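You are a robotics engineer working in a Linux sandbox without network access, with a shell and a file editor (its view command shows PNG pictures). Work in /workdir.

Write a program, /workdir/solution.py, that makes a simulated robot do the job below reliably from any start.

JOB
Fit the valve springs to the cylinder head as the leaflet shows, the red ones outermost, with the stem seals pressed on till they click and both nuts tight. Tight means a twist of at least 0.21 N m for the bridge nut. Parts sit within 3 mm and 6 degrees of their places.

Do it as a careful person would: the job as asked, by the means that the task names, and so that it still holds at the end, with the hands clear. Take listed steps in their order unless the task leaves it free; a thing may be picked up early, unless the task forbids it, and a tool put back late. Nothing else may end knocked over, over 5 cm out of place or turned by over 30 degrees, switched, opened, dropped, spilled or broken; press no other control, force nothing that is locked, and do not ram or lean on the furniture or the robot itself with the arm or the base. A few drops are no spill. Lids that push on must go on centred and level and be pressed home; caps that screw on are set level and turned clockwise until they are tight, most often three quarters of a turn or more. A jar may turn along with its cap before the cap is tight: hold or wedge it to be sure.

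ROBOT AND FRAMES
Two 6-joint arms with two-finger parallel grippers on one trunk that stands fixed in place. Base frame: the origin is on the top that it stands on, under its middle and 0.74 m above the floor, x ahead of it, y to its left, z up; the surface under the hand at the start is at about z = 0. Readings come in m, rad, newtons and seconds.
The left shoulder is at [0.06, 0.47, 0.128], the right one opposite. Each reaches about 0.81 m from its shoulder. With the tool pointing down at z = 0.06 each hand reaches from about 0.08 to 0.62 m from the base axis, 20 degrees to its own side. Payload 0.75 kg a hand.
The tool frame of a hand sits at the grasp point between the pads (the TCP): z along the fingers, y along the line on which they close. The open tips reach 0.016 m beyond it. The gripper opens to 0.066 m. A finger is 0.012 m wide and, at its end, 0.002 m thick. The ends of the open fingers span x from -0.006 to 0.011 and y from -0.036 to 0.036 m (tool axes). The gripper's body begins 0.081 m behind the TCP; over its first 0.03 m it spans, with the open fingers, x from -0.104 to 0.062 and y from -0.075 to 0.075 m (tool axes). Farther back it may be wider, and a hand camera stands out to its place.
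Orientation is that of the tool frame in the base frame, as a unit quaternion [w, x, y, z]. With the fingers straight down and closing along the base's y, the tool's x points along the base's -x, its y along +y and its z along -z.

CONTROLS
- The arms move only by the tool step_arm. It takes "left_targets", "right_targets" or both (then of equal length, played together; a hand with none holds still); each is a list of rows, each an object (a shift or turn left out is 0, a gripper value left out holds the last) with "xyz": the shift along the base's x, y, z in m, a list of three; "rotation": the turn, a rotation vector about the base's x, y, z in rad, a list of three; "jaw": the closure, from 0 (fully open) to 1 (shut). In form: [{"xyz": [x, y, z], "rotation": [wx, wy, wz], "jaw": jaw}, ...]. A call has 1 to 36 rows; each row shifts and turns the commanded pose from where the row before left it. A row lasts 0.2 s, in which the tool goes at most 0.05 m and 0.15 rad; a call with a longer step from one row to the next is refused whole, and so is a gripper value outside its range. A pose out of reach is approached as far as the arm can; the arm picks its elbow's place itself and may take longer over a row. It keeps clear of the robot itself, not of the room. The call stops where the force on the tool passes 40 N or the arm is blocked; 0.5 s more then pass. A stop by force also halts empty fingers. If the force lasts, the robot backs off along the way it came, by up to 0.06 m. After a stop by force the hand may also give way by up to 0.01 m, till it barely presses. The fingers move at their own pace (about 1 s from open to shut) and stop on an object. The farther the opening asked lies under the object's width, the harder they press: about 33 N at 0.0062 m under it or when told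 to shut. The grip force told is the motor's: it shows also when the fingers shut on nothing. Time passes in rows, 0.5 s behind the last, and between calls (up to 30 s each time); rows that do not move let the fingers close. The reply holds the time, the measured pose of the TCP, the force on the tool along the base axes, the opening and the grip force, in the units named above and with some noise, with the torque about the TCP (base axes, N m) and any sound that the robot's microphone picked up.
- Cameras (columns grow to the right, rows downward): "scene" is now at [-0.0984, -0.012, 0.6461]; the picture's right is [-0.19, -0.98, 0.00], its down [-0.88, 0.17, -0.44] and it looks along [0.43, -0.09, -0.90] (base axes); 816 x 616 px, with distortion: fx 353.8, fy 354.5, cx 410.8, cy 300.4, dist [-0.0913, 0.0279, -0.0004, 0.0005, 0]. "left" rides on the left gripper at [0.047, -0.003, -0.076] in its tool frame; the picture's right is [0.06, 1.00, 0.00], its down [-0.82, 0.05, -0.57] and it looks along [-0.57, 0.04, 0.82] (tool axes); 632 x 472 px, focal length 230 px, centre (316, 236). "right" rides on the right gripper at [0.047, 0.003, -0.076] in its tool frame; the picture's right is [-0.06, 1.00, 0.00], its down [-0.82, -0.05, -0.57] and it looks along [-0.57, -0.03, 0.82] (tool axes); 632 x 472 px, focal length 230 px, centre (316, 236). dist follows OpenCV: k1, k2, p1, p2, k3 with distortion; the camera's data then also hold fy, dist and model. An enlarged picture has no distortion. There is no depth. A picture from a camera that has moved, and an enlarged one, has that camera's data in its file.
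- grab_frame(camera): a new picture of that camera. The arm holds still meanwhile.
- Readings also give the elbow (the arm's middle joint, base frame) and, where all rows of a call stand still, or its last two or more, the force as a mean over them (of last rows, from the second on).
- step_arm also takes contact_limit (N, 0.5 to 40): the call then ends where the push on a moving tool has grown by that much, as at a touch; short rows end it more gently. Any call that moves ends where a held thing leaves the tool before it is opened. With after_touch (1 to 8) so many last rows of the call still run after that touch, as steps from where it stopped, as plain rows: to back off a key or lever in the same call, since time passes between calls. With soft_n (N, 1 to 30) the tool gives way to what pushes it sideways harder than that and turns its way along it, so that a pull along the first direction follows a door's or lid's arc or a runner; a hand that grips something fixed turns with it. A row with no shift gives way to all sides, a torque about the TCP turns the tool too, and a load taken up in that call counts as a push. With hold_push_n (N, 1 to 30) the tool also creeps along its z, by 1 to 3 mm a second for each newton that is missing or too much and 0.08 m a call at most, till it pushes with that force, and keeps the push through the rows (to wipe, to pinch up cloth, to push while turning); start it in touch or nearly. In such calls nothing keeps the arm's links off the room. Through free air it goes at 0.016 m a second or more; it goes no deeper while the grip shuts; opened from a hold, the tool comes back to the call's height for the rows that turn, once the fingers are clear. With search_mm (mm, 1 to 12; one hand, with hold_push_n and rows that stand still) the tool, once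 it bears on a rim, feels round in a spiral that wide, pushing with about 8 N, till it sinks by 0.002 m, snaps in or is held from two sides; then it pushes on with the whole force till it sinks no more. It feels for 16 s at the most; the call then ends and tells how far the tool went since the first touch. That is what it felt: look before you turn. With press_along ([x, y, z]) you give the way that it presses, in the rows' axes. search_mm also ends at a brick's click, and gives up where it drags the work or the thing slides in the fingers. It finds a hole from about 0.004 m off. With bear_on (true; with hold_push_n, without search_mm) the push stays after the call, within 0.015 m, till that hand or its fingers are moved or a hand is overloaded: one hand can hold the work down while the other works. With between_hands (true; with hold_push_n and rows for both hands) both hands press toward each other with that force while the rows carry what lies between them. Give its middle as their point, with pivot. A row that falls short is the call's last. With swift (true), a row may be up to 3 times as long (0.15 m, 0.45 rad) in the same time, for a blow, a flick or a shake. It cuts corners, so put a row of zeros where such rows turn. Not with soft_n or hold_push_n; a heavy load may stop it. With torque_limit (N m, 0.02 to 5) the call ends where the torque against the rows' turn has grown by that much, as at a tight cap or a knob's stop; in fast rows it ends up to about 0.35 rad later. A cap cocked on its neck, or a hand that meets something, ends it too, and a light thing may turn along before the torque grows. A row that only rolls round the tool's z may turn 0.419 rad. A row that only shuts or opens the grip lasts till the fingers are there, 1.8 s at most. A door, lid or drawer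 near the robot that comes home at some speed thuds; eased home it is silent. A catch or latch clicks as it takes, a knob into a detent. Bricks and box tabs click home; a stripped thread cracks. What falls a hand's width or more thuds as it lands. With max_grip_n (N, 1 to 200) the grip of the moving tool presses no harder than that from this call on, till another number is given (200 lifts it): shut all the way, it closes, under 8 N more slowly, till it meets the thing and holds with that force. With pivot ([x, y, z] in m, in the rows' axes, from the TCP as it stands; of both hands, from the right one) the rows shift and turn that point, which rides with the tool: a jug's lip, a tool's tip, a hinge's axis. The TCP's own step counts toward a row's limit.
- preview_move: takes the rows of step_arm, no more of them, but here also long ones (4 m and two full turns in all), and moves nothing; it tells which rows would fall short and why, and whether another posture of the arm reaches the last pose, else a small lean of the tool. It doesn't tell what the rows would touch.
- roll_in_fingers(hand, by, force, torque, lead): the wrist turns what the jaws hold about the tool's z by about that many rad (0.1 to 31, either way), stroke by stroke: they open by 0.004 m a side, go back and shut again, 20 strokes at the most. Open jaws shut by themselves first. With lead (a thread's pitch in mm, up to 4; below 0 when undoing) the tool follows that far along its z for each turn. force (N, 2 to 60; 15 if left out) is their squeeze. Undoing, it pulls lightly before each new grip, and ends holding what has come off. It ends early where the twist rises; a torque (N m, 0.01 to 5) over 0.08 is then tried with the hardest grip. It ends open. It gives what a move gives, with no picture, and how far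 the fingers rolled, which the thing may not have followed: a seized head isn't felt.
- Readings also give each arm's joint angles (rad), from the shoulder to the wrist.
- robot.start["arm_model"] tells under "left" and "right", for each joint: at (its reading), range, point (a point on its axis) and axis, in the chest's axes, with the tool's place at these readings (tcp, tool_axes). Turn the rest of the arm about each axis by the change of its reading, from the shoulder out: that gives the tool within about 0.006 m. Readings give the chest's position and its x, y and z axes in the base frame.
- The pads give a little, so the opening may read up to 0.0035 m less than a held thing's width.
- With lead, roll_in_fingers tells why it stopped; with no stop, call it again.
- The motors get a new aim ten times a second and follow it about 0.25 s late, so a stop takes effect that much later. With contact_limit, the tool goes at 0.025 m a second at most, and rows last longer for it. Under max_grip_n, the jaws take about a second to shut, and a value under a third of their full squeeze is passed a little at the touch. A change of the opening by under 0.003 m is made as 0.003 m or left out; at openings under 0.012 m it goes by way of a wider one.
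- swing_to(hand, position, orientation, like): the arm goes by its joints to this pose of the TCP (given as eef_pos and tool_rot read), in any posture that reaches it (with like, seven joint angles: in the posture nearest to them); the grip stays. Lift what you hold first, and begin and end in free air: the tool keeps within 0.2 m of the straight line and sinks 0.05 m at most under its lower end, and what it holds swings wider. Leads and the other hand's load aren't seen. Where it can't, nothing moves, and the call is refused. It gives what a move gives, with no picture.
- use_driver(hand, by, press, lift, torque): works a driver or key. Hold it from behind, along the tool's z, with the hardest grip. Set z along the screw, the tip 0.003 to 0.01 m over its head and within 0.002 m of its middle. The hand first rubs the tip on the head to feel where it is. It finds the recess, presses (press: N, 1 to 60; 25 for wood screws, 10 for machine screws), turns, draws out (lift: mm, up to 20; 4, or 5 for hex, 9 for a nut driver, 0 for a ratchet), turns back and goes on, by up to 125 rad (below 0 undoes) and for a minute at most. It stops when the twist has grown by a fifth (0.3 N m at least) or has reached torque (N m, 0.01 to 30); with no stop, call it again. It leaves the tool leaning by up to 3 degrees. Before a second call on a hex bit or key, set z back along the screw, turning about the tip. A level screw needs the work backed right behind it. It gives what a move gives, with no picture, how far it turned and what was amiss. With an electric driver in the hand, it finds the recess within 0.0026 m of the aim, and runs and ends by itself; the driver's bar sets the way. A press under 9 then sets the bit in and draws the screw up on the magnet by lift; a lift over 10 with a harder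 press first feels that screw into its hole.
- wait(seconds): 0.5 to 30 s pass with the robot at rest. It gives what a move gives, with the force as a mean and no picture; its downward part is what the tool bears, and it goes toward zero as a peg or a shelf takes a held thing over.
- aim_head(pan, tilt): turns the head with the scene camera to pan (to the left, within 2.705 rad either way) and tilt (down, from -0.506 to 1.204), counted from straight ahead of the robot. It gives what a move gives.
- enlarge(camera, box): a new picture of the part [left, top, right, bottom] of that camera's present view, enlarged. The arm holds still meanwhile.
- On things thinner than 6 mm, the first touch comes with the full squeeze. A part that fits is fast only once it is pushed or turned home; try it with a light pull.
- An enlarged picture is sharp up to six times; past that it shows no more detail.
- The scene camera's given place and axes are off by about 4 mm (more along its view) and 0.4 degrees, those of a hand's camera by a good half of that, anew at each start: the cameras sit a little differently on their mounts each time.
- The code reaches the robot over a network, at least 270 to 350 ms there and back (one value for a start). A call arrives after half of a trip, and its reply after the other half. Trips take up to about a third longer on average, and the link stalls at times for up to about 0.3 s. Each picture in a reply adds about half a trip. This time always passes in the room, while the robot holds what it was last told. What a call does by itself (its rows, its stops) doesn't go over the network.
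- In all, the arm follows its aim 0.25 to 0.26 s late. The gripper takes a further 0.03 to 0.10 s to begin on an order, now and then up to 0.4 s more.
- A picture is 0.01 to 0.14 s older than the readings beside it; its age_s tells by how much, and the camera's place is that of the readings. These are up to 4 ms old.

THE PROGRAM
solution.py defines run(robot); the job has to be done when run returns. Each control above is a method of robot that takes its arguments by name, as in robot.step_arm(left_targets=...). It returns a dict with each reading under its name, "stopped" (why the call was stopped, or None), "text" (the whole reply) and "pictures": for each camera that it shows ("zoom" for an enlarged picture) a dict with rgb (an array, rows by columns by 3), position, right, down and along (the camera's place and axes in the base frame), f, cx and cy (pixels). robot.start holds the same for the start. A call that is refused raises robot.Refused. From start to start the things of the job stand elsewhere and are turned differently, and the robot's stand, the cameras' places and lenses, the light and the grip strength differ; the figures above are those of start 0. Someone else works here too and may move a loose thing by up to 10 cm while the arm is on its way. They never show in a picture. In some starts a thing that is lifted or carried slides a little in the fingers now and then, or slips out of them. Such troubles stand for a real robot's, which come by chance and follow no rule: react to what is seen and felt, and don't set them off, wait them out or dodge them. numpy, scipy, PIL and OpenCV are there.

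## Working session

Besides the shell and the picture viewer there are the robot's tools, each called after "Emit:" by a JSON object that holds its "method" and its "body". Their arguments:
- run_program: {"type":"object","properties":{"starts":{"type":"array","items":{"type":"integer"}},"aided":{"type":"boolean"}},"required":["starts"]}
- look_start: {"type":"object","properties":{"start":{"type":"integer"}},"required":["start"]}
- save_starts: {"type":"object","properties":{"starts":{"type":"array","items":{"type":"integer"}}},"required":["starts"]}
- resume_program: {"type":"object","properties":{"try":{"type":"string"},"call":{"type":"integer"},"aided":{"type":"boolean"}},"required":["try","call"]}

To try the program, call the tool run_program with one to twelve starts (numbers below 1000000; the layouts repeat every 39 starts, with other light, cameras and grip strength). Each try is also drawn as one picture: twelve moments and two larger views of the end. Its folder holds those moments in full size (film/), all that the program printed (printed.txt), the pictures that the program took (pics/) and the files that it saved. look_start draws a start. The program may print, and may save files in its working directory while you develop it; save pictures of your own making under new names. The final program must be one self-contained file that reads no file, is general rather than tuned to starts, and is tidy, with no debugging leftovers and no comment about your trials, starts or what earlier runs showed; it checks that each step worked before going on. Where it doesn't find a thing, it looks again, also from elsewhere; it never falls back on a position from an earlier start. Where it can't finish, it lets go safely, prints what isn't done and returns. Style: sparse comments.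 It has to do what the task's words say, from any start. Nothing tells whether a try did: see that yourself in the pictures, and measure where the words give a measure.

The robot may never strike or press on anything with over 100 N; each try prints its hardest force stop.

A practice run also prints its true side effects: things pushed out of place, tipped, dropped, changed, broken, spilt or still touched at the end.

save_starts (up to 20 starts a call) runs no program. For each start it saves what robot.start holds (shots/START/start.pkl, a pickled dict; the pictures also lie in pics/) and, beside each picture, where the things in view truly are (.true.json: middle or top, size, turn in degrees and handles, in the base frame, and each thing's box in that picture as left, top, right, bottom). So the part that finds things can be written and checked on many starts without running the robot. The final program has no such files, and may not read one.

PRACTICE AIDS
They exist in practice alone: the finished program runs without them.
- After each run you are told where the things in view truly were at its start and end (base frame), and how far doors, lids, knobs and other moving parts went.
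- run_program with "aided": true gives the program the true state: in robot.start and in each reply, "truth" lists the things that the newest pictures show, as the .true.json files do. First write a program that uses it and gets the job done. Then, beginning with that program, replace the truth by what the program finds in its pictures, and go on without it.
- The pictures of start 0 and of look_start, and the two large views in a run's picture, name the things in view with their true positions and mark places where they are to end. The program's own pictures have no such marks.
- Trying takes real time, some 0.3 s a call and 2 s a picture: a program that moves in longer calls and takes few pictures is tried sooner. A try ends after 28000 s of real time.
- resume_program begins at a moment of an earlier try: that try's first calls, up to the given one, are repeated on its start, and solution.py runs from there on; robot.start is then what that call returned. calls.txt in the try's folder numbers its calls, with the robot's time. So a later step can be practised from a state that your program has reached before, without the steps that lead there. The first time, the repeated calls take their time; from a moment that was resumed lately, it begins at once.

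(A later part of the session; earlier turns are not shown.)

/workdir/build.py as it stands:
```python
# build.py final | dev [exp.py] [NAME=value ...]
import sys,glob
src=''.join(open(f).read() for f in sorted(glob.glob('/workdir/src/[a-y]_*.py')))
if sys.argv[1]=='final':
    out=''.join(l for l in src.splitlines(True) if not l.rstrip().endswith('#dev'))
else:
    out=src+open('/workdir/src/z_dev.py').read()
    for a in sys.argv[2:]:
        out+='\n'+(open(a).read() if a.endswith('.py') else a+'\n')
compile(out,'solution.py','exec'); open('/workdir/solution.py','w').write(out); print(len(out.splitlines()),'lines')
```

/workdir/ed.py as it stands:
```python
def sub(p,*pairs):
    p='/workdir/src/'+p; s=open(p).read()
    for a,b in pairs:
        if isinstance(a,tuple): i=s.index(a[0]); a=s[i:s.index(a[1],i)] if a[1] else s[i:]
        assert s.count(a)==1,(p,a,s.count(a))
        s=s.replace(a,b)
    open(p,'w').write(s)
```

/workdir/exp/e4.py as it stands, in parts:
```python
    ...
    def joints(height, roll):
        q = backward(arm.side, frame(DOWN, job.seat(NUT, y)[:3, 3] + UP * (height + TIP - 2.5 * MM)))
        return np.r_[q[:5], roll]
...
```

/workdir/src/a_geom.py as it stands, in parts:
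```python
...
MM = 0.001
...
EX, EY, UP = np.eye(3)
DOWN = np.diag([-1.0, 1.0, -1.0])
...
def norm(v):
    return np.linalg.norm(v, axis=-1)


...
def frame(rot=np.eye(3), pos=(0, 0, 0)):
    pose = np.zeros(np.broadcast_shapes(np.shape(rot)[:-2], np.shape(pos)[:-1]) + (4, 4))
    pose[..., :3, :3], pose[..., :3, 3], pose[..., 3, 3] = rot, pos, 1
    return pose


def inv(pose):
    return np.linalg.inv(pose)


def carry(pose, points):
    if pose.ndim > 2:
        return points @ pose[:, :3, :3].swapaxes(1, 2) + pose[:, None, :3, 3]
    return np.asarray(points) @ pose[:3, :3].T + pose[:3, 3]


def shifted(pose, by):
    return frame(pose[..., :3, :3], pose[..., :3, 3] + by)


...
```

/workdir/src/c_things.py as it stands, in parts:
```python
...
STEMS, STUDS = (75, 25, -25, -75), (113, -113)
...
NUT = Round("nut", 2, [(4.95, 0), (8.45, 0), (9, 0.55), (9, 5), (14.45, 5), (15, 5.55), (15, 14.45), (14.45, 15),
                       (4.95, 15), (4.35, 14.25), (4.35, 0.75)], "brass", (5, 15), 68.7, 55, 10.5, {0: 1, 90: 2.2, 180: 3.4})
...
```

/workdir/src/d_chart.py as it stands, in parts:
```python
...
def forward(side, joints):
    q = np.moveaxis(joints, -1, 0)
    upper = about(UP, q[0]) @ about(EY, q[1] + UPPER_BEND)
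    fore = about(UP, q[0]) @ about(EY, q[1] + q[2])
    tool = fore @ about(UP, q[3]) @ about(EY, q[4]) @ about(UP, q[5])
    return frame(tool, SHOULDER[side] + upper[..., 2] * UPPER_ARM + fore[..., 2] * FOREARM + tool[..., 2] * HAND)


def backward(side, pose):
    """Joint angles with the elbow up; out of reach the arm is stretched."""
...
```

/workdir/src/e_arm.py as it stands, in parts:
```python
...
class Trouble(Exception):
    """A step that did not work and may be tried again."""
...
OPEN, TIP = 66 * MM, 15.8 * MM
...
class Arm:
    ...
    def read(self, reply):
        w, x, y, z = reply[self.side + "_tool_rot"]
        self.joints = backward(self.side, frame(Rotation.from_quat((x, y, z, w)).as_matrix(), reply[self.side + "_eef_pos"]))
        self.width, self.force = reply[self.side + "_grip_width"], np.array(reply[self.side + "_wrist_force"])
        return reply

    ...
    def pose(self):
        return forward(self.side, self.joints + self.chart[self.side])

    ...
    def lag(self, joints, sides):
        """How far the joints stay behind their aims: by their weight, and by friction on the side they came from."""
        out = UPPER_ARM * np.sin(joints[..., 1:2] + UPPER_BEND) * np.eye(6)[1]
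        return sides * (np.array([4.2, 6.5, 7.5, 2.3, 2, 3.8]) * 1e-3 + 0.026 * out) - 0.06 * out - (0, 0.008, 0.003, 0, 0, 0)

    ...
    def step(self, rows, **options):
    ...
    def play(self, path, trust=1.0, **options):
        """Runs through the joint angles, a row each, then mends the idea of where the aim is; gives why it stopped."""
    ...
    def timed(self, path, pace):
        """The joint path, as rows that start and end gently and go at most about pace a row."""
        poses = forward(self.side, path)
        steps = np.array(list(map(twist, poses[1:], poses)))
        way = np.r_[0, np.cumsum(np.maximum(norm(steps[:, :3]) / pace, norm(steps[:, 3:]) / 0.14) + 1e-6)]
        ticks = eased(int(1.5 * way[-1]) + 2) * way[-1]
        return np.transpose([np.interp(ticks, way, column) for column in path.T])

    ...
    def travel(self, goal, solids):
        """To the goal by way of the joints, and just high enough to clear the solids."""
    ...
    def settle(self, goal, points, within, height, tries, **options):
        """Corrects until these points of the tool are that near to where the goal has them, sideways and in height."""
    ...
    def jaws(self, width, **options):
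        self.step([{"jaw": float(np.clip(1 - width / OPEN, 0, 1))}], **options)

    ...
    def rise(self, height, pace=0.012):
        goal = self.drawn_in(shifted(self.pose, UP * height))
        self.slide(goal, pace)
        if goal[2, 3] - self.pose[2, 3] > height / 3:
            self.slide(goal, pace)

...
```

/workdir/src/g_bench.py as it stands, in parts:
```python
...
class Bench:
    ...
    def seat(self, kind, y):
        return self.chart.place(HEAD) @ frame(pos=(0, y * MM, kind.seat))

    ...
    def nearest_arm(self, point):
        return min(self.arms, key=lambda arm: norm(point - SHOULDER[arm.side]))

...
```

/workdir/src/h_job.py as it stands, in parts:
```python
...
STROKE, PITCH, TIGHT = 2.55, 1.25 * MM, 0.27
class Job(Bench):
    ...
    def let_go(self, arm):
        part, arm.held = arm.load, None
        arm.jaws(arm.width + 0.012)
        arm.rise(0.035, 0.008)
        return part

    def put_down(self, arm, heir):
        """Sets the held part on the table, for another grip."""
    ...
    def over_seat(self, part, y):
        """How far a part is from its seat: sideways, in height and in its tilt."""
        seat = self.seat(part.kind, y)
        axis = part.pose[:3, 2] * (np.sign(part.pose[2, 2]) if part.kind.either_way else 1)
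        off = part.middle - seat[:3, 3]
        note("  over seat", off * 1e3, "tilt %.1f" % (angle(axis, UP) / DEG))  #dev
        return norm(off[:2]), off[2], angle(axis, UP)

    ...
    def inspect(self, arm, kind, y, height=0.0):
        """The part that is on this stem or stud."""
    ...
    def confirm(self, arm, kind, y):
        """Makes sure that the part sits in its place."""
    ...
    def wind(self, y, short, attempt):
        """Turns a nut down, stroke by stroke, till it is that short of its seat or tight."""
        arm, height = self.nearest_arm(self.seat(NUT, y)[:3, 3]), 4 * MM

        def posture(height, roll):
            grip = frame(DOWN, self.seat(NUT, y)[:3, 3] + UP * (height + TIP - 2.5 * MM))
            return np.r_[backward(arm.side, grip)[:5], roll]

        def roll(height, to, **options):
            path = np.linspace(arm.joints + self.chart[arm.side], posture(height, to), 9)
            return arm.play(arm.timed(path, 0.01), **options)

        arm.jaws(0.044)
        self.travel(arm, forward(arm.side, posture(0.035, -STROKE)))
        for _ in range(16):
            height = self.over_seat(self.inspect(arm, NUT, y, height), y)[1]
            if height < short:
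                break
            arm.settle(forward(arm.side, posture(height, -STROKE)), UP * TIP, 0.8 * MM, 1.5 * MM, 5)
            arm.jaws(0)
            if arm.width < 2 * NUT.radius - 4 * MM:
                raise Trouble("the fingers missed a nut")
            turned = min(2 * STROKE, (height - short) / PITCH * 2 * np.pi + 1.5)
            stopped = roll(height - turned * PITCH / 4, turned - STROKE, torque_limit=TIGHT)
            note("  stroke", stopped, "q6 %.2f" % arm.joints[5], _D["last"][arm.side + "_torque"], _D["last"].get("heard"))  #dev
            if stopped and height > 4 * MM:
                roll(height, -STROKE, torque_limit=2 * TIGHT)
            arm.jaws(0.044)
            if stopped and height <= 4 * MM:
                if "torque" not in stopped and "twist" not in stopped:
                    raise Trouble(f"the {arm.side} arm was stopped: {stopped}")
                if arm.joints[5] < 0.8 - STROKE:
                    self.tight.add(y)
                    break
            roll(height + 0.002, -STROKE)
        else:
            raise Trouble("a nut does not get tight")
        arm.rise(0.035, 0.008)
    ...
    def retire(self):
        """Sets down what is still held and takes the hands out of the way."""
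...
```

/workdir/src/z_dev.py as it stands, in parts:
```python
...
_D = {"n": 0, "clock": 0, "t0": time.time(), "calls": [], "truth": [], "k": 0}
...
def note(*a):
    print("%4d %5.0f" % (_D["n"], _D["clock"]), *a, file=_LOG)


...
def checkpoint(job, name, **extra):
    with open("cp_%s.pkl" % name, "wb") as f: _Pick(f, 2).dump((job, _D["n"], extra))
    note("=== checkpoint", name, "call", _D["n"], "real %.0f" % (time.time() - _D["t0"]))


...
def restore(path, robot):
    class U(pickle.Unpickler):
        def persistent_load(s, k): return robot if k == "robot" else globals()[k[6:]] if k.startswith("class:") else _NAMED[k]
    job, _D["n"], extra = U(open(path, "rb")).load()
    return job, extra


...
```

```bash
cd /workdir && cp -r src old/c4 && cat > tmp/ed1.py <<'E'
from ed import sub
sub('src/h_job.py',
(('''        arm, height = self.nearest_arm(self.seat(NUT, y)[:3, 3]), 4 * MM

        def posture''','''        arm.rise(0.035, 0.008)
        return True

    def persist'''),
'''        arm, height = self.nearest_arm(self.seat(NUT, y)[:3, 3]), 4 * MM

        def posture(middle, roll):
            return np.r_[backward(arm.side, frame(DOWN, middle + UP * (TIP - 2.5 * MM)))[:5], roll]

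        def roll(middle, to, **options):
            path = np.linspace(arm.joints + self.chart[arm.side], posture(middle, to), 9)
            return arm.play(arm.timed(path, 0.01), **options)

        arm.jaws(0.044)
        self.travel(arm, forward(arm.side, posture(self.seat(NUT, y)[:3, 3] + UP * 0.035, -STROKE)))
        for _ in range(16):
            nut = self.inspect(arm, NUT, y, height)
            height = self.over_seat(nut, y)[1]
            if height < short:
                break
            arm.settle(forward(arm.side, posture(nut.middle, -STROKE)), UP * TIP, 0.8 * MM, 1.5 * MM, 5)
            arm.jaws(0)
            if arm.width < 2 * NUT.radius - 4 * MM:
                raise Trouble("the fingers missed a nut")
            turned = min(2 * STROKE, (height - short) / PITCH * 2 * np.pi + 1.5)
            stopped = roll(nut.middle - UP * turned * PITCH / 4, turned - STROKE, torque_limit=TIGHT)
            note("  stroke", stopped, "q6 %.2f" % arm.joints[5], _D["last"][arm.side + "_torque"], _D["last"].get("heard"))  #dev
            arm.jaws(0.044)
            roll(nut.middle + UP * 0.002, -STROKE)
        else:
            raise Trouble("a nut does not get tight")
'''))
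E
./py tmp/ed1.py; sed -n '/def wind/,/def persist/p' src/h_job.py
cat > exp/e7.py <<'E'
def experiment(robot):
    job, x = restore("/workdir/runs/016_start5/cp_nut113.pkl", robot); arm = job.arms[0]
    job.setbacks = Trouble, robot.Refused, ValueError, cv2.error
    job.clicked, job.tight = set(STEMS), set()
    for a in job.arms: a.shunned = []
    job.let_go(arm)
    job.confirm(arm, NUT, 113)
    job.persist(job.advance, NUT, -113)
    for y in STUDS:
        job.persist(job.wind, y, 1.2 * MM)
    checkpoint(job, "low")

    def yaw(y):
        robot.grab_frame(camera=arm.side)
        c = [t for t in _D["truth"] if "nut" in t["name"]]
        t = min(c, key=lambda t: norm(t["centre"] - job.seat(NUT, y)[:3, 3])) if c else None
        return t and (t["yaw"], t["centre"])

    def grip(y, q6, across=1.5):
        arm.jaws(0.044)
        def at(middle):
            tool = forward(arm.side, np.r_[backward(arm.side, frame(DOWN, middle + UP * (TIP - 2.5 * MM)))[:5], q6])
            return shifted(tool, -tool[:3, 0] * across * MM)
        if arm.pose[2, 3] > 0.165:
            job.travel(arm, at(job.seat(NUT, y)[:3, 3] + UP * 0.035))
        else:
            q = arm.joints + job.chart[arm.side]
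            arm.play(arm.timed(np.linspace(q, np.r_[q[:5], q6], 9), 0.01))
        nut = job.inspect(arm, NUT, y, 1 * MM); job.over_seat(nut, y)
        arm.settle(at(nut.middle), UP * TIP, 0.8 * MM, 1.5 * MM, 5)
        note("  in tool", carry(inv(arm.pose), nut.middle) * 1e3)
        arm.jaws(0)
        return nut

    def creep(y, by, count, limit):
        start = arm.pose[:3, 3]
        for k in range(count):
            r = arm.step([{"rotation": (forward(arm.side, arm.aim)[:3, 2] * by).tolist()}, {}, {}])
            arm.aim[5] += by
            off = (arm.pose[:3, 3] - start) @ arm.pose[:3, :3]
            note("  CREEP q6 %.3f" % arm.joints[5], "torque", r[arm.side + "_torque"], "off", off * 1e3, "grip", r[arm.side + "_grip_force"], yaw(y), r.get("heard"))
            if abs(r[arm.side + "_torque"][2]) > limit or norm(off[:2]) > 0.004 or r["stopped"]:
                break

    def fingers_roll(y, **kw):
        note("  before", yaw(y))
        r = arm.read(robot.roll_in_fingers(hand=arm.side, **kw))
        arm.aim = arm.joints + arm.lag(arm.joints, 0)
        note("  ROLL", kw, r["text"].split("head pan")[-1], r[arm.side + "_torque"], "q6 %.3f" % arm.joints[5], yaw(y))

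    def guarded(f, *a, **k):
        try: return f(*a, **k)
        except Exception: note(traceback.format_exc())

    y = -113; arm = job.arms[1]
    def a_test():
        for _ in range(4):
            grip(y, -2.4, 0.5)
            q = arm.joints + job.chart[arm.side]
            stopped = arm.play(arm.timed(np.linspace(q, np.r_[q[:5], 2.4], 9), 0.01), torque_limit=0.08)
            note("  stroke", stopped, "q6 %.2f" % arm.joints[5], _D["last"][arm.side + "_torque"], yaw(y))
            if stopped: break
        grip(y, 0.0, 2.5); creep(y, 0.015, 50, 0.5)
        grip(y, 0.0, 2.5); creep(y, -0.02, 30, 0.6)
        grip(y, 0.0, 1.5); fingers_roll(y, by=4, torque=0.3, lead=1.25)
        grip(y, 0.0, 2.5); creep(y, 0.01, 20, 0.45)
        arm.jaws(0.044); arm.rise(0.035, 0.008)
    guarded(a_test)
    y = 113; arm = job.arms[0]
    def b_test():
        grip(y, 0.0, 1.0); fingers_roll(y, by=14, torque=0.3, lead=1.25)
        grip(y, 0.0, 2.5); creep(y, 0.01, 12, 0.33)
        grip(y, 0.0, 1.0); fingers_roll(y, by=2, torque=0.3, lead=1.25)
        grip(y, 0.0, 2.5); creep(y, -0.02, 30, 0.6)
        grip(y, 0.0, 1.0)
        q = arm.joints + job.chart[arm.side]
        stopped = arm.play(np.linspace(q, np.r_[q[:5], q[5] + 1.4], 37)[1:], torque_limit=0.25)
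        note("  stroke", stopped, "q6 %.2f" % arm.joints[5], _D["last"][arm.side + "_torque"], yaw(y))
        grip(y, 0.0, 2.5); creep(y, 0.01, 20, 0.45)
        arm.jaws(0.044); arm.rise(0.035, 0.008)
    guarded(b_test)
    job.retire()
E
./py build.py dev exp/e7.py
```

```text
    def wind(self, y, short, attempt):
        """Turns a nut down, stroke by stroke, till it is that short of its seat or tight."""
        arm, height = self.nearest_arm(self.seat(NUT, y)[:3, 3]), 4 * MM

        def posture(height, roll):
            grip = frame(DOWN, self.seat(NUT, y)[:3, 3] + UP * (height + TIP - 2.5 * MM))
            return np.r_[backward(arm.side, grip)[:5], roll]

        def roll(height, to, **options):
            path = np.linspace(arm.joints + self.chart[arm.side], posture(height, to), 9)
            return arm.play(arm.timed(path, 0.01), **options)

        arm.jaws(0.044)
        self.travel(arm, forward(arm.side, posture(0.035, -STROKE)))
        for _ in range(16):
            height = self.over_seat(self.inspect(arm, NUT, y, height), y)[1]
            if height < short:
                break
            arm.settle(forward(arm.side, posture(height, -STROKE)), UP * TIP, 0.8 * MM, 1.5 * MM, 5)
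            arm.jaws(0)
            if arm.width < 2 * NUT.radius - 4 * MM:
                raise Trouble("the fingers missed a nut")
            turned = min(2 * STROKE, (height - short) / PITCH * 2 * np.pi + 1.5)
            stopped = roll(height - turned * PITCH / 4, turned - STROKE, torque_limit=TIGHT)
            note("  stroke", stopped, "q6 %.2f" % arm.joints[5], _D["last"][arm.side + "_torque"], _D["last"].get("heard"))  #dev
            if stopped and height > 4 * MM:
                roll(height, -STROKE, torque_limit=2 * TIGHT)
            arm.jaws(0.044)
            if stopped and height <= 4 * MM:
                if "torque" not in stopped and "twist" not in stopped:
                    raise Trouble(f"the {arm.side} arm was stopped: {stopped}")
                if arm.joints[5] < 0.8 - STROKE:
                    self.tight.add(y)
                    break
            roll(height + 0.002, -STROKE)
        else:
            raise Trouble("a nut does not get tight")
        arm.rise(0.035, 0.008)
        return True

    def persist(self, step, *arguments):
2053 lines
Traceback (most recent call last):
  File "/workdir/tmp/ed1.py", line 2, in <module>
    sub('src/h_job.py',
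    ~~~^^^^^^^^^^^^^^^^
    (('''        arm, height = self.nearest_arm(self.seat(NUT, y)[:3, 3]), 4 * MM
    ^^^^^^^^^^^^^^^^^^^^^^^^^^^^^^^^^^^^^^^^^^^^^^^^^^^^^^^^^^^^^^^^^^^^^^^^^^^^^
    ...<31 lines>...
                raise Trouble("a nut does not get tight")
                ^^^^^^^^^^^^^^^^^^^^^^^^^^^^^^^^^^^^^^^^^
    '''))
    ^^^^^
  File "/workdir/ed.py", line 2, in sub
    p='/workdir/src/'+p; s=open(p).read()
                           ~~~~^^^
FileNotFoundError: [Errno 2] No such file or directory: '/workdir/src/src/h_job.py'
```

```bash
cd /workdir && cat ed.py; sed -i "s#'src/h_job.py'#'h_job.py'#" tmp/ed1.py && ./py tmp/ed1.py; sed -n '/def wind/,/def persist/p' src/h_job.py; ./py build.py dev exp/e7.py
```

```text
def sub(p,*pairs):
    p='/workdir/src/'+p; s=open(p).read()
    for a,b in pairs:
        if isinstance(a,tuple): i=s.index(a[0]); a=s[i:s.index(a[1],i)] if a[1] else s[i:]
        assert s.count(a)==1,(p,a,s.count(a))
        s=s.replace(a,b)
    open(p,'w').write(s)
    def wind(self, y, short, attempt):
        """Turns a nut down, stroke by stroke, till it is that short of its seat or tight."""
        arm, height = self.nearest_arm(self.seat(NUT, y)[:3, 3]), 4 * MM

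        def posture(middle, roll):
            return np.r_[backward(arm.side, frame(DOWN, middle + UP * (TIP - 2.5 * MM)))[:5], roll]

        def roll(middle, to, **options):
            path = np.linspace(arm.joints + self.chart[arm.side], posture(middle, to), 9)
            return arm.play(arm.timed(path, 0.01), **options)

        arm.jaws(0.044)
        self.travel(arm, forward(arm.side, posture(self.seat(NUT, y)[:3, 3] + UP * 0.035, -STROKE)))
        for _ in range(16):
            nut = self.inspect(arm, NUT, y, height)
            height = self.over_seat(nut, y)[1]
            if height < short:
                break
            arm.settle(forward(arm.side, posture(nut.middle, -STROKE)), UP * TIP, 0.8 * MM, 1.5 * MM, 5)
            arm.jaws(0)
            if arm.width < 2 * NUT.radius - 4 * MM:
                raise Trouble("the fingers missed a nut")
            turned = min(2 * STROKE, (height - short) / PITCH * 2 * np.pi + 1.5)
            stopped = roll(nut.middle - UP * turned * PITCH / 4, turned - STROKE, torque_limit=TIGHT)
            note("  stroke", stopped, "q6 %.2f" % arm.joints[5], _D["last"][arm.side + "_torque"], _D["last"].get("heard"))  #dev
            arm.jaws(0.044)
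            roll(nut.middle + UP * 0.002, -STROKE)
        else:
            raise Trouble("a nut does not get tight")
        arm.rise(0.035, 0.008)
        return True

    def persist(self, step, *arguments):
2045 lines
```

Emit:
{"method": "resume_program", "body": {"try": "016_start5", "call": 1120, "aided": true}}

```text
start 5: the program ran to its end; ended at 3247 s after 623 calls; force stops 0; side effects: none; picture: runs/021_start5/film.png
truly, at the start (base frame, m): red valve spring middle [0.342, 0.273, 0.034], turned 158.0 degrees; spring retainer middle [0.431, -0.261, 0.005], turned 152.0 degrees; blue valve spring middle [0.3, 0.34, 0.034], turned -73.0 degrees; spring retainer middle [0.38, -0.263, 0.019], turned -51.0 degrees; blue valve spring middle [0.191, 0.253, 0.013], turned -83.0 degrees; spring retainer middle [0.22, -0.341, 0.005], turned -10.0 degrees; red valve spring middle [0.332, 0.137, 0.034], turned -47.0 degrees; spring retainer middle [0.428, -0.334, 0.005], turned -154.0 degrees; spring bridge middle [0.425, -0.453, 0.016], turned -172.0 degrees; stem seal middle [0.264, 0.238, 0.021], turned 178.0 degrees; stem seal middle [0.36, 0.189, 0.007], turned -158.0 degrees; stem seal middle [0.354, 0.359, 0.007], turned -156.0 degrees; stem seal middle [0.209, 0.334, 0.007], turned 165.0 degrees; bridge nut middle [0.331, -0.295, 0.022], turned -85.0 degrees; bridge nut middle [0.223, -0.402, 0.01], turned -108.0 degrees; twin head middle [0.275, -0.05, 0.071], turned -90.0 degrees
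truly, at the end (base frame, m): red valve spring middle [0.276, -0.125, 0.092], turned 94.0 degrees; spring retainer middle [0.276, -0.124, 0.112], turned -153.0 degrees; blue valve spring middle [0.275, -0.025, 0.092], turned -48.0 degrees; spring retainer middle [0.275, -0.075, 0.112], turned -24.0 degrees; blue valve spring middle [0.275, -0.075, 0.092], turned 89.0 degrees; spring retainer middle [0.275, 0.025, 0.112], turned 49.0 degrees; red valve spring middle [0.275, 0.026, 0.092], turned -76.0 degrees; spring retainer middle [0.275, -0.025, 0.112], turned -108.0 degrees; spring bridge middle [0.276, -0.05, 0.122], turned -90.0 degrees; bridge nut middle [0.275, -0.163, 0.134], turned -168.0 degrees; bridge nut middle [0.275, 0.063, 0.135], turned 155.0 degrees; retainer board middle [0.315, -0.365, 0.011], turned -90.0 degrees; spring board middle [0.293, 0.24, 0.01], turned -91.0 degrees
```

```bash
cd /workdir; awk '/checkpoint low/{f=1} f' runs/021_start5/log.txt | grep -E "CREEP|ROLL|stroke|before|in tool|over seat|Error|line |roll |^[a-z]" | sed -E 's/ +/ /g' | cut -c1-260 | head -190
```

```text
1323 2685 over seat [0.72 1.78 1.07] tilt 0.4
1324 2688 in tool [ 1.09 0.12 13.62]
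1328 2699 stroke stopped in row 3 (right hand): the torque grew by the amount asked; the commanded pose is now the measured one q6 1.40 [0.1, -0.08, -0.09] (-109.0, [0.275, -0.163, 0.134])
1332 2705 over seat [-0.91 0.26 0.21] tilt 0.3
1333 2708 in tool [ 2.56 0.55 13.88]
1336 2710 CREEP q6 -0.042 torque [-0.04, 0.1, 0.24] off [-0. -0. 0.] grip 28.6 (-110.0, [0.275, -0.163, 0.134]) None
1338 2713 CREEP q6 -0.035 torque [0.01, 0.12, 0.27] off [-0.14 -0.02 0. ] grip 28.1 (-110.0, [0.275, -0.163, 0.134]) None
1340 2714 CREEP q6 -0.015 torque [-0.1, 0.08, 0.3] off [-0.29 -0.04 0. ] grip 27.6 (-111.0, [0.275, -0.163, 0.134]) None
1342 2716 CREEP q6 -0.005 torque [-0.12, 0.01, 0.27] off [-0.3 -0.05 -0.02] grip 28.0 (-111.0, [0.275, -0.163, 0.134]) None
1344 2718 CREEP q6 0.012 torque [-0.24, -0.17, 0.16] off [-0.21 -0.1 0. ] grip 28.5 (-112.0, [0.275, -0.163, 0.134]) None
1346 2720 CREEP q6 0.039 torque [-0.16, 0.01, 0.17] off [-0.33 -0.06 0.06] grip 28.2 (-113.0, [0.275, -0.163, 0.134]) None
1348 2722 CREEP q6 0.050 torque [-0.25, -0.13, 0.17] off [-0.33 -0.06 0.06] grip 28.3 (-113.0, [0.275, -0.163, 0.134]) None
1350 2724 CREEP q6 0.063 torque [-0.17, -0.17, 0.17] off [-0.3 -0.18 0.08] grip 27.8 (-114.0, [0.275, -0.163, 0.134]) None
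1352 2726 CREEP q6 0.074 torque [-0.09, -0.2, 0.18] off [-0.31 -0.17 0.08] grip 28.3 (-115.0, [0.275, -0.163, 0.134]) None
1354 2728 CREEP q6 0.092 torque [-0.08, -0.16, 0.18] off [-0.31 -0.17 0.07] grip 28.0 (-116.0, [0.275, -0.163, 0.134]) None
1356 2730 CREEP q6 0.108 torque [-0.17, -0.11, 0.19] off [-0.39 -0.24 0.08] grip 28.5 (-117.0, [0.275, -0.163, 0.134]) None
1358 2732 CREEP q6 0.114 torque [-0.26, -0.16, 0.1] off [-0.38 -0.23 0.07] grip 28.5 (-117.0, [0.275, -0.163, 0.134]) None
1360 2734 CREEP q6 0.132 torque [-0.2, -0.11, 0.14] off [-0.32 -0.3 0.07] grip 28.3 (-118.0, [0.275, -0.163, 0.134]) None
1362 2736 CREEP q6 0.145 torque [-0.18, -0.13, 0.15] off [-0.3 -0.28 0.09] grip 28.2 (-119.0, [0.275, -0.163, 0.134]) None
1364 2738 CREEP q6 0.160 torque [-0.25, -0.14, 0.14] off [-0.38 -0.34 0.09] grip 27.5 (-120.0, [0.275, -0.163, 0.134]) None
1366 2739 CREEP q6 0.175 torque [-0.29, -0.15, 0.13] off [-0.38 -0.34 0.09] grip 27.5 (-121.0, [0.275, -0.163, 0.134]) None
1368 2741 CREEP q6 0.189 torque [-0.15, -0.2, 0.14] off [-0.32 -0.41 0.09] grip 28.0 (-121.0, [0.275, -0.163, 0.134]) None
1370 2743 CREEP q6 0.210 torque [-0.27, 0.04, 0.19] off [-0.33 -0.4 0.09] grip 28.4 (-123.0, [0.275, -0.163, 0.134]) None
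1372 2745 CREEP q6 0.222 torque [-0.18, -0.17, 0.17] off [-0.41 -0.46 0.19] grip 27.9 (-123.0, [0.275, -0.163, 0.134]) None
1374 2747 CREEP q6 0.237 torque [-0.18, -0.1, 0.14] off [-0.4 -0.44 0.21] grip 28.4 (-124.0, [0.275, -0.163, 0.134]) None
1376 2749 CREEP q6 0.259 torque [-0.31, 0.08, 0.16] off [-0.41 -0.43 0.21] grip 28.1 (-125.0, [0.275, -0.163, 0.134]) None
1378 2751 CREEP q6 0.269 torque [-0.26, -0.02, 0.14] off [-0.36 -0.51 0.21] grip 28.1 (-126.0, [0.275, -0.163, 0.134]) None
1380 2753 CREEP q6 0.280 torque [-0.14, -0.16, 0.19] off [-0.46 -0.57 0.18] grip 27.7 (-126.0, [0.275, -0.163, 0.134]) None
1382 2754 CREEP q6 0.299 torque [0.16, -0.1, 0.2] off [-0.45 -0.56 0.3 ] grip 28.2 (-128.0, [0.275, -0.163, 0.134]) None
1384 2756 CREEP q6 0.316 torque [-0.01, 0.09, 0.18] off [-0.46 -0.55 0.3 ] grip 28.3 (-129.0, [0.275, -0.163, 0.134]) None
1386 2758 CREEP q6 0.331 torque [0.02, 0.14, 0.19] off [-0.48 -0.55 0.18] grip 27.8 (-129.0, [0.275, -0.163, 0.134]) None
1388 2760 CREEP q6 0.347 torque [0.01, 0.13, 0.18] off [-0.5 -0.54 0.18] grip 27.9 (-130.0, [0.275, -0.163, 0.134]) None
1390 2762 CREEP q6 0.360 torque [-0.05, 0.16, 0.18] off [-0.44 -0.61 0.2 ] grip 27.8 (-131.0, [0.275, -0.163, 0.134]) None
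1392 2764 CREEP q6 0.373 torque [0.25, -0.12, 0.19] off [-0.54 -0.67 0.28] grip 28.4 (-132.0, [0.275, -0.163, 0.134]) None
1394 2766 CREEP q6 0.395 torque [0.14, 0.11, 0.19] off [-0.54 -0.64 0.2 ] grip 26.7 (-133.0, [0.275, -0.163, 0.134]) None
1396 2768 CREEP q6 0.406 torque [-0.18, 0.13, 0.18] off [-0.55 -0.64 0.3 ] grip 27.9 (-134.0, [0.275, -0.163, 0.134]) None
1398 2770 CREEP q6 0.421 torque [-0.28, 0.08, 0.16] off [-0.52 -0.73 0.27] grip 28.3 (-134.0, [0.275, -0.163, 0.134]) None
1400 2772 CREEP q6 0.434 torque [-0.22, -0.08, 0.21] off [-0.53 -0.72 0.27] grip 27.9 (-135.0, [0.275, -0.163, 0.134]) None
1402 2774 CREEP q6 0.452 torque [-0.08, -0.13, 0.19] off [-0.55 -0.71 0.28] grip 27.4 (-136.0, [0.275, -0.163, 0.134]) None
1404 2776 CREEP q6 0.463 torque [-0.15, -0.12, 0.19] off [-0.56 -0.7 0.28] grip 28.2 (-137.0, [0.275, -0.163, 0.134]) None
1406 2778 CREEP q6 0.477 torque [-0.05, -0.11, 0.21] off [-0.59 -0.82 0.3 ] grip 28.3 (-138.0, [0.275, -0.163, 0.134]) None
1408 2780 CREEP q6 0.498 torque [0.03, -0.09, 0.24] off [-0.61 -0.81 0.3 ] grip 28.2 (-139.0, [0.275, -0.163, 0.134]) None
1410 2782 CREEP q6 0.511 torque [-0.15, 0.13, 0.2] off [-0.62 -0.8 0.3 ] grip 27.6 (-140.0, [0.275, -0.163, 0.134]) None
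1412 2784 CREEP q6 0.525 torque [-0.35, 0.1, 0.21] off [-0.64 -0.79 0.3 ] grip 27.9 (-140.0, [0.275, -0.163, 0.134]) None
1414 2786 CREEP q6 0.539 torque [0.01, -0.14, 0.21] off [-0.63 -0.88 0.27] grip 27.8 (-141.0, [0.275, -0.163, 0.134]) None
1416 2787 CREEP q6 0.558 torque [0.12, -0.06, 0.22] off [-0.64 -0.87 0.27] grip 27.9 (-142.0, [0.275, -0.163, 0.134]) None
1418 2789 CREEP q6 0.573 torque [0.03, 0.09, 0.19] off [-0.65 -0.86 0.27] grip 27.9 (-143.0, [0.275, -0.163, 0.134]) None
1420 2791 CREEP q6 0.583 torque [0.13, -0.1, 0.2] off [-0.66 -0.85 0.37] grip 28.5 (-144.0, [0.275, -0.163, 0.134]) None
1422 2793 CREEP q6 0.597 torque [0.14, -0.06, 0.25] off [-0.71 -0.96 0.5 ] grip 28.0 (-145.0, [0.275, -0.163, 0.134]) None
1424 2795 CREEP q6 0.621 torque [0.04, 0.05, 0.21] off [-0.75 -0.95 0.47] grip 28.3 (-146.0, [0.275, -0.163, 0.134]) None
1426 2797 CREEP q6 0.634 torque [0.05, 0.09, 0.24] off [-0.75 -0.94 0.5 ] grip 27.9 (-147.0, [0.275, -0.163, 0.134]) None
1428 2799 CREEP q6 0.642 torque [-0.02, -0.04, 0.22] off [-0.73 -1.02 0.5 ] grip 28.0 (-147.0, [0.275, -0.163, 0.134]) None
1430 2801 CREEP q6 0.660 torque [0.28, -0.09, 0.23] off [-0.74 -1.01 0.5 ] grip 28.3 (-148.0, [0.275, -0.163, 0.134]) None
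1432 2803 CREEP q6 0.674 torque [0.0, 0.09, 0.21] off [-0.76 -1. 0.5 ] grip 28.1 (-149.0, [0.275, -0.163, 0.134]) None
1434 2804 CREEP q6 0.684 torque [-0.07, -0.11, 0.2] off [-0.77 -0.99 0.5 ] grip 28.3 (-149.0, [0.275, -0.163, 0.134]) None
1438 2809 over seat [-0.5 0.09 0.04] tilt 0.4
1441 2814 in tool [ 3.08 0.57 12.36]
1444 2816 CREEP q6 -0.046 torque [0.06, 0.22, -0.09] off [-0.01 -0.02 -0.02] grip 27.6 (-149.0, [0.275, -0.163, 0.134]) None
1446 2818 CREEP q6 -0.073 torque [0.03, 0.01, -0.15] off [0.06 0.09 0. ] grip 27.9 (-148.0, [0.275, -0.163, 0.134]) None
1448 2820 CREEP q6 -0.087 torque [0.07, 0.14, -0.14] off [ 0.04 0.07 -0.02] grip 27.9 (-147.0, [0.275, -0.163, 0.134]) None
1450 2822 CREEP q6 -0.104 torque [0.01, 0.13, -0.09] off [ 0.1 0.16 -0.02] grip 27.9 (-146.0, [0.275, -0.163, 0.134]) None
1452 2824 CREEP q6 -0.130 torque [0.04, 0.12, -0.15] off [ 0. 0.21 -0.11] grip 27.8 (-144.0, [0.275, -0.163, 0.134]) None
1454 2826 CREEP q6 -0.144 torque [0.05, 0.2, -0.14] off [-0. 0.21 -0.11] grip 28.5 (-144.0, [0.275, -0.163, 0.134]) None
1456 2828 CREEP q6 -0.168 torque [0.03, 0.09, -0.18] off [ 0.03 0.28 -0.13] grip 27.4 (-142.0, [0.275, -0.163, 0.134]) None
1458 2830 CREEP q6 -0.191 torque [0.1, -0.24, -0.17] off [ 0.04 0.31 -0. ] grip 27.7 (-141.0, [0.275, -0.163, 0.134]) None
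1460 2832 CREEP q6 -0.206 torque [0.0, 0.07, -0.14] off [ 0.02 0.29 -0.12] grip 27.7 (-140.0, [0.275, -0.163, 0.134]) None
1462 2834 CREEP q6 -0.235 torque [0.06, -0.18, -0.15] off [ 0.06 0.4 -0.09] grip 27.8 (-138.0, [0.275, -0.163, 0.134]) None
1464 2835 CREEP q6 -0.254 torque [0.11, -0.26, -0.15] off [ 0.05 0.39 -0.12] grip 28.7 (-137.0, [0.275, -0.163, 0.134]) None
1466 2837 CREEP q6 -0.267 torque [0.03, -0.02, -0.2] off [ 0.04 0.39 -0.12] grip 28.1 (-136.0, [0.275, -0.163, 0.134]) None
1468 2839 CREEP q6 -0.284 torque [0.07, 0.12, -0.16] off [ 0.07 0.48 -0.12] grip 27.5 (-136.0, [0.275, -0.163, 0.134]) None
1470 2841 CREEP q6 -0.307 torque [0.04, 0.09, -0.15] off [ 0.06 0.49 -0.11] grip 28.1 (-134.0, [0.275, -0.163, 0.134]) None
1472 2843 CREEP q6 -0.328 torque [0.08, -0.08, -0.21] off [ 0.05 0.49 -0.1 ] grip 28.3 (-133.0, [0.275, -0.163, 0.134]) None
1474 2845 CREEP q6 -0.349 torque [0.02, -0.01, -0.18] off [ 0.21 0.35 -0.1 ] grip 27.7 (-132.0, [0.275, -0.163, 0.134]) None
1476 2847 CREEP q6 -0.371 torque [0.11, -0.23, -0.18] off [ 0.2 0.36 -0.09] grip 28.3 (-131.0, [0.275, -0.163, 0.134]) None
1478 2849 CREEP q6 -0.389 torque [0.05, -0.01, -0.18] off [ 0.13 0.48 -0.09] grip 27.8 (-130.0, [0.275, -0.163, 0.134]) None
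1480 2851 CREEP q6 -0.406 torque [0.07, 0.04, -0.15] off [ 0.11 0.47 -0.11] grip 27.9 (-129.0, [0.275, -0.163, 0.134]) None
1482 2853 CREEP q6 -0.432 torque [0.0, -0.14, -0.15] off [ 0.2 0.45 -0.11] grip 28.3 (-127.0, [0.275, -0.163, 0.134]) None
1484 2854 CREEP q6 -0.449 torque [-0.01, 0.13, -0.19] off [ 0.12 0.59 -0.18] grip 28.5 (-126.0, [0.275, -0.163, 0.134]) None
1486 2856 CREEP q6 -0.475 torque [0.09, -0.19, -0.17] off [ 0.2 0.57 -0.1 ] grip 27.5 (-125.0, [0.275, -0.163, 0.134]) None
1488 2858 CREEP q6 -0.495 torque [0.05, -0.13, -0.13] off [ 0.19 0.57 -0.2 ] grip 27.9 (-124.0, [0.275, -0.163, 0.134]) None
1490 2860 CREEP q6 -0.514 torque [0.05, -0.15, -0.16] off [ 0.19 0.67 -0.2 ] grip 28.0 (-123.0, [0.275, -0.163, 0.134]) None
1492 2862 CREEP q6 -0.528 torque [0.0, 0.05, -0.11] off [ 0.08 0.69 -0.19] grip 27.8 (-122.0, [0.275, -0.163, 0.134]) None
1494 2864 CREEP q6 -0.548 torque [0.0, 0.07, -0.11] off [ 0.16 0.67 -0.21] grip 28.0 (-121.0, [0.275, -0.163, 0.134]) None
1496 2866 CREEP q6 -0.577 torque [0.08, -0.25, -0.16] off [ 0.16 0.79 -0.18] grip 28.3 (-119.0, [0.275, -0.163, 0.134]) None
1498 2868 CREEP q6 -0.588 torque [0.1, -0.05, -0.19] off [ 0.15 0.78 -0.21] grip 27.3 (-118.0, [0.275, -0.163, 0.134]) None
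1500 2870 CREEP q6 -0.610 torque [0.2, -0.05, -0.15] off [ 0.14 0.81 -0.18] grip 27.9 (-117.0, [0.275, -0.163, 0.134]) None
1502 2872 CREEP q6 -0.632 torque [0.11, -0.04, -0.15] off [ 0.11 0.89 -0.19] grip 28.3 (-116.0, [0.275, -0.163, 0.134]) None
1506 2876 over seat [-0.53 0.1 -0.07] tilt 0.5
1508 2880 in tool [ 2.09 -0.3 12.67]
1510 2881 before (-116.0, [0.275, -0.163, 0.134])
1511 2898 > roll r 0 0.0 {'hand': 'right', 'by': 4, 'torque': 0.3, 'lead': 1.25} pos [ 268.2 -156.1 149.6] F [ 0.7 -0.8 -0.5] w 44.5 the twist at the wrist rose to the torque asked for {'fingers rolled': 0.908, 'strokes': 2}
1512 2898 ROLL {'by': 4, 'torque': 0.3, 'lead': 1.25} , tilt: [-0.002, 0.949]
stops so far: 2, the hardest at 43 N
fingers rolled: 0.908
strokes: 2
stopped: the twist at the wrist rose to the torque asked for [0.02, -0.06, -0.04] q6 -0.150 (-161.0, [0.275, -0.163, 0.134])
1516 2900 over seat [-0.29 0.03 -0.48] tilt 0.5
1518 2904 in tool [ 2.04 0.33 13.06]
1521 2907 CREEP q6 -0.041 torque [0.07, -0.07, 0.1] off [-0.09 0.04 -0.03] grip 28.0 (-161.0, [0.275, -0.163, 0.134]) None
1523 2909 CREEP q6 -0.037 torque [-0.04, -0.08, 0.16] off [-0.04 -0.08 -0.01] grip 28.2 (-161.0, [0.275, -0.163, 0.134]) None
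1525 2911 CREEP q6 -0.025 torque [0.0, 0.02, 0.16] off [-0.13 -0.02 -0.01] grip 28.0 (-162.0, [0.275, -0.163, 0.134]) None
1527 2913 CREEP q6 -0.013 torque [0.01, 0.04, 0.15] off [-0.13 -0.02 -0.01] grip 27.6 (-162.0, [0.275, -0.163, 0.134]) None
1529 2915 CREEP q6 -0.004 torque [0.03, -0.02, 0.22] off [-0.19 -0.1 -0.01] grip 28.4 (-163.0, [0.275, -0.163, 0.134]) None
1531 2917 CREEP q6 0.001 torque [0.03, -0.03, 0.21] off [-0.18 -0.1 -0.02] grip 28.0 (-163.0, [0.275, -0.163, 0.134]) None
1533 2919 CREEP q6 0.010 torque [0.01, 0.01, 0.22] off [-0.19 -0.1 -0.02] grip 28.6 (-164.0, [0.275, -0.163, 0.134]) None
1535 2920 CREEP q6 0.020 torque [-0.06, -0.09, 0.21] off [-0.2 -0.09 -0.01] grip 27.7 (-164.0, [0.275, -0.163, 0.134]) None
1537 2922 CREEP q6 0.029 torque [0.01, 0.03, 0.18] off [-0.24 -0.17 -0.02] grip 28.0 (-165.0, [0.275, -0.163, 0.134]) None
1539 2924 CREEP q6 0.042 torque [-0.11, -0.03, 0.2] off [-0.26 -0.17 -0.02] grip 27.7 (-165.0, [0.275, -0.163, 0.134]) None
1541 2926 CREEP q6 0.057 torque [0.16, -0.04, 0.2] off [-0.25 -0.16 0.08] grip 28.5 (-166.0, [0.275, -0.163, 0.134]) None
1543 2928 CREEP q6 0.057 torque [-0.06, -0.01, 0.17] off [-0.25 -0.16 -0.02] grip 26.9 (-166.0, [0.275, -0.163, 0.134]) None
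1545 2930 CREEP q6 0.072 torque [-0.12, 0.06, 0.19] off [-0.26 -0.16 -0.02] grip 28.2 (-167.0, [0.275, -0.163, 0.134]) None
1547 2932 CREEP q6 0.084 torque [0.07, 0.06, 0.19] off [-0.34 -0.23 -0.02] grip 27.8 (-167.0, [0.275, -0.163, 0.134]) None
1549 2934 CREEP q6 0.094 torque [0.01, 0.12, 0.19] off [-0.47 -0.23 -0.02] grip 27.8 (-167.0, [0.275, -0.163, 0.134]) None
1551 2936 CREEP q6 0.110 torque [0.16, 0.07, 0.18] off [-0.48 -0.22 -0.02] grip 27.3 (-168.0, [0.275, -0.163, 0.134]) None
1553 2938 CREEP q6 0.112 torque [-0.21, -0.02, 0.18] off [-0.54 -0.43 0.18] grip 28.0 (-168.0, [0.275, -0.163, 0.134]) None
1555 2940 CREEP q6 0.127 torque [0.12, 0.02, 0.16] off [-0.55 -0.42 0.28] grip 28.3 (-168.0, [0.275, -0.163, 0.134]) None
1557 2942 CREEP q6 0.135 torque [0.13, 0.05, 0.15] off [-0.64 -0.5 0.15] grip 27.4 (-168.0, [0.275, -0.163, 0.134]) None
1559 2943 CREEP q6 0.147 torque [0.15, 0.05, 0.16] off [-0.77 -0.48 0.18] grip 27.7 (-168.0, [0.275, -0.163, 0.134]) None
1566 2957 over seat [0.74 0.71 0.62] tilt 0.6
1571 2965 in tool [ 0.74 -0.68 12.97]
1573 2966 before (-16.0, [0.275, 0.063, 0.135])
1574 3032 > roll l 0 0.0 {'hand': 'left', 'by': 14, 'torque': 0.3, 'lead': 1.25} pos [282.5 67.1 142.4] F [ 0.8 -0.8 0. ] w 66.1 the twist at the wrist rose to the torque asked for {'fingers rolled': 3.421, 'strokes': 5}
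1575 3032 ROLL {'by': 14, 'torque': 0.3, 'lead': 1.25} , tilt: [-0.002, 0.949]
stops so far: 2, the hardest at 43 N
fingers rolled: 3.421
strokes: 5
stopped: the twist at the wrist rose to the torque asked for [0.05, -0.02, -0.07] q6 1.759 (155.0, [0.275, 0.063, 0.135])
1579 3039 over seat [ 0.48 0.25 -0.11] tilt 0.2
1582 3044 in tool [ 2.62 -0.78 13.21]
1585 3047 CREEP q6 0.011 torque [0.06, -0.03, 0.14] off [ 0. -0. 0.] grip 28.2 (155.0, [0.275, 0.063, 0.135]) None
1587 3049 CREEP q6 0.020 torque [-0.05, 0.13, 0.15] off [ 0. 0. -0.] grip 27.6 (155.0, [0.275, 0.063, 0.135]) None
1589 3051 CREEP q6 0.032 torque [-0.07, 0.1, 0.17] off [ 0.05 -0.09 -0.1 ] grip 27.9 (155.0, [0.275, 0.063, 0.135]) None
1591 3053 CREEP q6 0.040 torque [0.01, 0.04, 0.18] off [ 0.14 -0.05 -0.1 ] grip 27.9 (155.0, [0.275, 0.063, 0.135]) None
1593 3055 CREEP q6 0.050 torque [-0.01, 0.09, 0.15] off [ 0.15 -0.05 -0.08] grip 27.7 (155.0, [0.275, 0.063, 0.135]) None
1595 3056 CREEP q6 0.061 torque [-0.07, 0.15, 0.1] off [ 0.28 -0.11 -0.08] grip 28.2 (155.0, [0.275, 0.063, 0.135]) None
1597 3058 CREEP q6 0.071 torque [-0.07, 0.12, 0.08] off [ 0.32 -0.2 -0.08] grip 27.7 (155.0, [0.275, 0.063, 0.135]) None
1599 3060 CREEP q6 0.082 torque [-0.04, 0.13, 0.11] off [ 0.32 -0.2 -0.08] grip 27.8 (155.0, [0.275, 0.063, 0.135]) None
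1601 3062 CREEP q6 0.093 torque [-0.09, 0.12, 0.15] off [ 0.4 -0.16 -0.11] grip 28.0 (155.0, [0.275, 0.063, 0.135]) None
1603 3064 CREEP q6 0.100 torque [0.05, 0.05, 0.2] off [ 0.44 -0.26 -0.11] grip 27.6 (155.0, [0.275, 0.063, 0.135]) None
1605 3066 CREEP q6 0.110 torque [-0.04, 0.11, 0.17] off [ 0.44 -0.26 -0.11] grip 28.4 (155.0, [0.275, 0.063, 0.135]) None
1607 3068 CREEP q6 0.119 torque [0.0, 0.09, 0.17] off [ 0.53 -0.23 -0.11] grip 27.9 (155.0, [0.275, 0.063, 0.135]) None
1611 3071 over seat [ 0.42 0.21 -0.03] tilt 0.5
1612 3074 in tool [ 0.85 0.22 14.54]
1614 3075 before (155.0, [0.275, 0.063, 0.135])
1615 3105 > roll l 0 0.0 {'hand': 'left', 'by': 2, 'torque': 0.3, 'lead': 1.25} pos [290.7 66.3 149.9] F [ 0.8 -1.7 0.5] w 65.8 the twist at the wrist rose to the torque asked for {'fingers rolled': 1.518, 'strokes': 3}
1616 3105 ROLL {'by': 2, 'torque': 0.3, 'lead': 1.25} , tilt: [-0.002, 0.949]
stops so far: 2, the hardest at 43 N
fingers rolled: 1.518
strokes: 3
stopped: the twist at the wrist rose to the torque asked for [-0.05, -0.03, -0.07] q6 2.103 (155.0, [0.275, 0.063, 0.135])
1620 3112 over seat [0.26 0.08 0.08] tilt 0.8
1622 3116 in tool [ 1.79 0.69 12. ]
1625 3119 CREEP q6 -0.000 torque [0.08, 0.0, -0.21] off [-0.09 -0.05 -0. ] grip 27.4 (155.0, [0.275, 0.063, 0.135]) None
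1627 3121 CREEP q6 -0.022 torque [0.13, 0.0, -0.25] off [ 0. -0. 0.] grip 27.5 (156.0, [0.275, 0.063, 0.135]) None
1629 3123 CREEP q6 -0.042 torque [0.15, -0.03, -0.22] off [-0.06 0.09 -0.02] grip 28.4 (158.0, [0.275, 0.063, 0.135]) None
1631 3125 CREEP q6 -0.060 torque [0.14, -0.06, -0.25] off [-0.05 0.09 0.01] grip 27.6 (159.0, [0.275, 0.063, 0.135]) None
1633 3127 CREEP q6 -0.085 torque [0.1, 0.03, -0.22] off [0.03 0.14 0.01] grip 27.7 (160.0, [0.275, 0.063, 0.135]) None
1635 3129 CREEP q6 -0.101 torque [0.03, 0.17, -0.23] off [-0.02 0.22 0.01] grip 28.0 (161.0, [0.275, 0.063, 0.135]) None
1637 3131 CREEP q6 -0.124 torque [0.04, 0.09, -0.22] off [-0.02 0.22 0.02] grip 27.9 (162.0, [0.275, 0.063, 0.135]) None
1639 3133 CREEP q6 -0.142 torque [-0.03, 0.14, -0.22] off [0.06 0.28 0.02] grip 28.5 (163.0, [0.275, 0.063, 0.135]) None
1641 3135 CREEP q6 -0.165 torque [0.01, 0.14, -0.21] off [0.04 0.29 0. ] grip 28.1 (165.0, [0.275, 0.063, 0.135]) None
1643 3137 CREEP q6 -0.181 torque [0.02, 0.13, -0.25] off [0.05 0.28 0.03] grip 28.2 (165.0, [0.275, 0.063, 0.135]) None
1645 3139 CREEP q6 -0.206 torque [0.01, 0.08, -0.23] off [0.05 0.43 0.02] grip 28.4 (167.0, [0.275, 0.063, 0.135]) None
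1647 3140 CREEP q6 -0.223 torque [0.07, 0.12, -0.2] off [0.05 0.43 0.02] grip 28.7 (168.0, [0.275, 0.063, 0.135]) None
1649 3142 CREEP q6 -0.239 torque [0.16, -0.13, -0.27] off [ 0.04 0.43 -0.08] grip 27.8 (169.0, [0.275, 0.063, 0.135]) None
1651 3144 CREEP q6 -0.265 torque [0.05, 0.11, -0.23] off [ 0.1 0.5 -0.08] grip 28.1 (170.0, [0.275, 0.063, 0.135]) None
1653 3146 CREEP q6 -0.276 torque [-0.01, -0.06, -0.23] off [ 0.1 0.5 -0.07] grip 28.1 (171.0, [0.275, 0.063, 0.135]) None
1655 3148 CREEP q6 -0.300 torque [0.17, -0.02, -0.18] off [-0.13 0.72 0.01] grip 27.9 (172.0, [0.275, 0.063, 0.135]) None
1657 3150 CREEP q6 -0.321 torque [0.12, -0.15, -0.21] off [-0.15 0.72 0.02] grip 28.8 (173.0, [0.275, 0.063, 0.135]) None
1659 3152 CREEP q6 -0.346 torque [0.15, 0.03, -0.18] off [-0.09 0.79 0.02] grip 27.8 (175.0, [0.275, 0.063, 0.135]) None
1661 3154 CREEP q6 -0.358 torque [0.13, -0.2, -0.17] off [-0.11 0.78 0.02] grip 28.1 (175.0, [0.275, 0.063, 0.135]) None
1663 3156 CREEP q6 -0.380 torque [0.17, -0.14, -0.2] off [-0.12 0.78 0.03] grip 28.1 (177.0, [0.275, 0.063, 0.135]) None
1665 3158 CREEP q6 -0.403 torque [0.17, 0.04, -0.19] off [-0.16 0.92 0.03] grip 28.3 (178.0, [0.275, 0.063, 0.135]) None
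1667 3160 CREEP q6 -0.416 torque [0.16, -0.14, -0.19] off [-0.16 0.92 0.04] grip 27.7 (179.0, [0.275, 0.063, 0.135]) None
1669 3162 CREEP q6 -0.436 torque [0.14, -0.15, -0.21] off [-0.2 0.91 0.01] grip 27.8 (-180.0, [0.275, 0.063, 0.135]) None
1671 3164 CREEP q6 -0.464 torque [0.12, 0.0, -0.18] off [-0.16 0.99 -0.08] grip 28.7 (-178.0, [0.275, 0.063, 0.135]) None
1673 3166 CREEP q6 -0.476 torque [-0.04, -0.21, -0.23] off [-0.17 0.99 -0.07] grip 27.9 (-178.0, [0.275, 0.063, 0.135]) None
1675 3168 CREEP q6 -0.503 torque [0.1, 0.0, -0.22] off [-0.21 1.12 -0.05] grip 28.2 (-176.0, [0.275, 0.063, 0.135]) None
1677 3169 CREEP q6 -0.521 torque [0.04, -0.17, -0.24] off [-0.24 1.12 -0.07] grip 27.5 (-175.0, [0.275, 0.063, 0.135]) None
1679 3171 CREEP q6 -0.538 torque [-0.13, -0.12, -0.24] off [-0.26 1.11 -0.07] grip 28.3 (-174.0, [0.275, 0.063, 0.135]) None
1681 3173 CREEP q6 -0.565 torque [0.22, 0.0, -0.18] off [-0.24 1.19 -0.06] grip 28.2 (-173.0, [0.275, 0.063, 0.135]) None
1683 3175 CREEP q6 -0.576 torque [0.19, -0.15, -0.19] off [-0.25 1.19 -0.05] grip 28.1 (-172.0, [0.275, 0.063, 0.135]) None
1687 3180 over seat [ 0.2 0.13 -0.04] tilt 0.2
1690 3185 in tool [ 0.96 0.06 14.82]
1693 3191 stroke stopped in row 14 (left hand): the torque grew by the amount asked; the commanded pose is now the measured one q6 0.50 [0.08, -0.1, -0.08] (166.0, [0.275, 0.063, 0.135])
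1697 3195 over seat [ 0. 0.27 -0.01] tilt 0.4
1699 3199 in tool [ 2.41 0.19 13.82]
1702 3202 CREEP q6 0.009 torque [-0.04, -0.15, 0.22] off [ 0. -0. 0.] grip 28.0 (166.0, [0.275, 0.063, 0.135]) None
1704 3204 CREEP q6 0.021 torque [0.04, -0.09, 0.24] off [0. 0. 0.] grip 28.1 (165.0, [0.275, 0.063, 0.135]) None
1706 3205 CREEP q6 0.026 torque [-0.04, -0.05, 0.23] off [-0. 0. -0.] grip 28.1 (165.0, [0.275, 0.063, 0.135]) None
```

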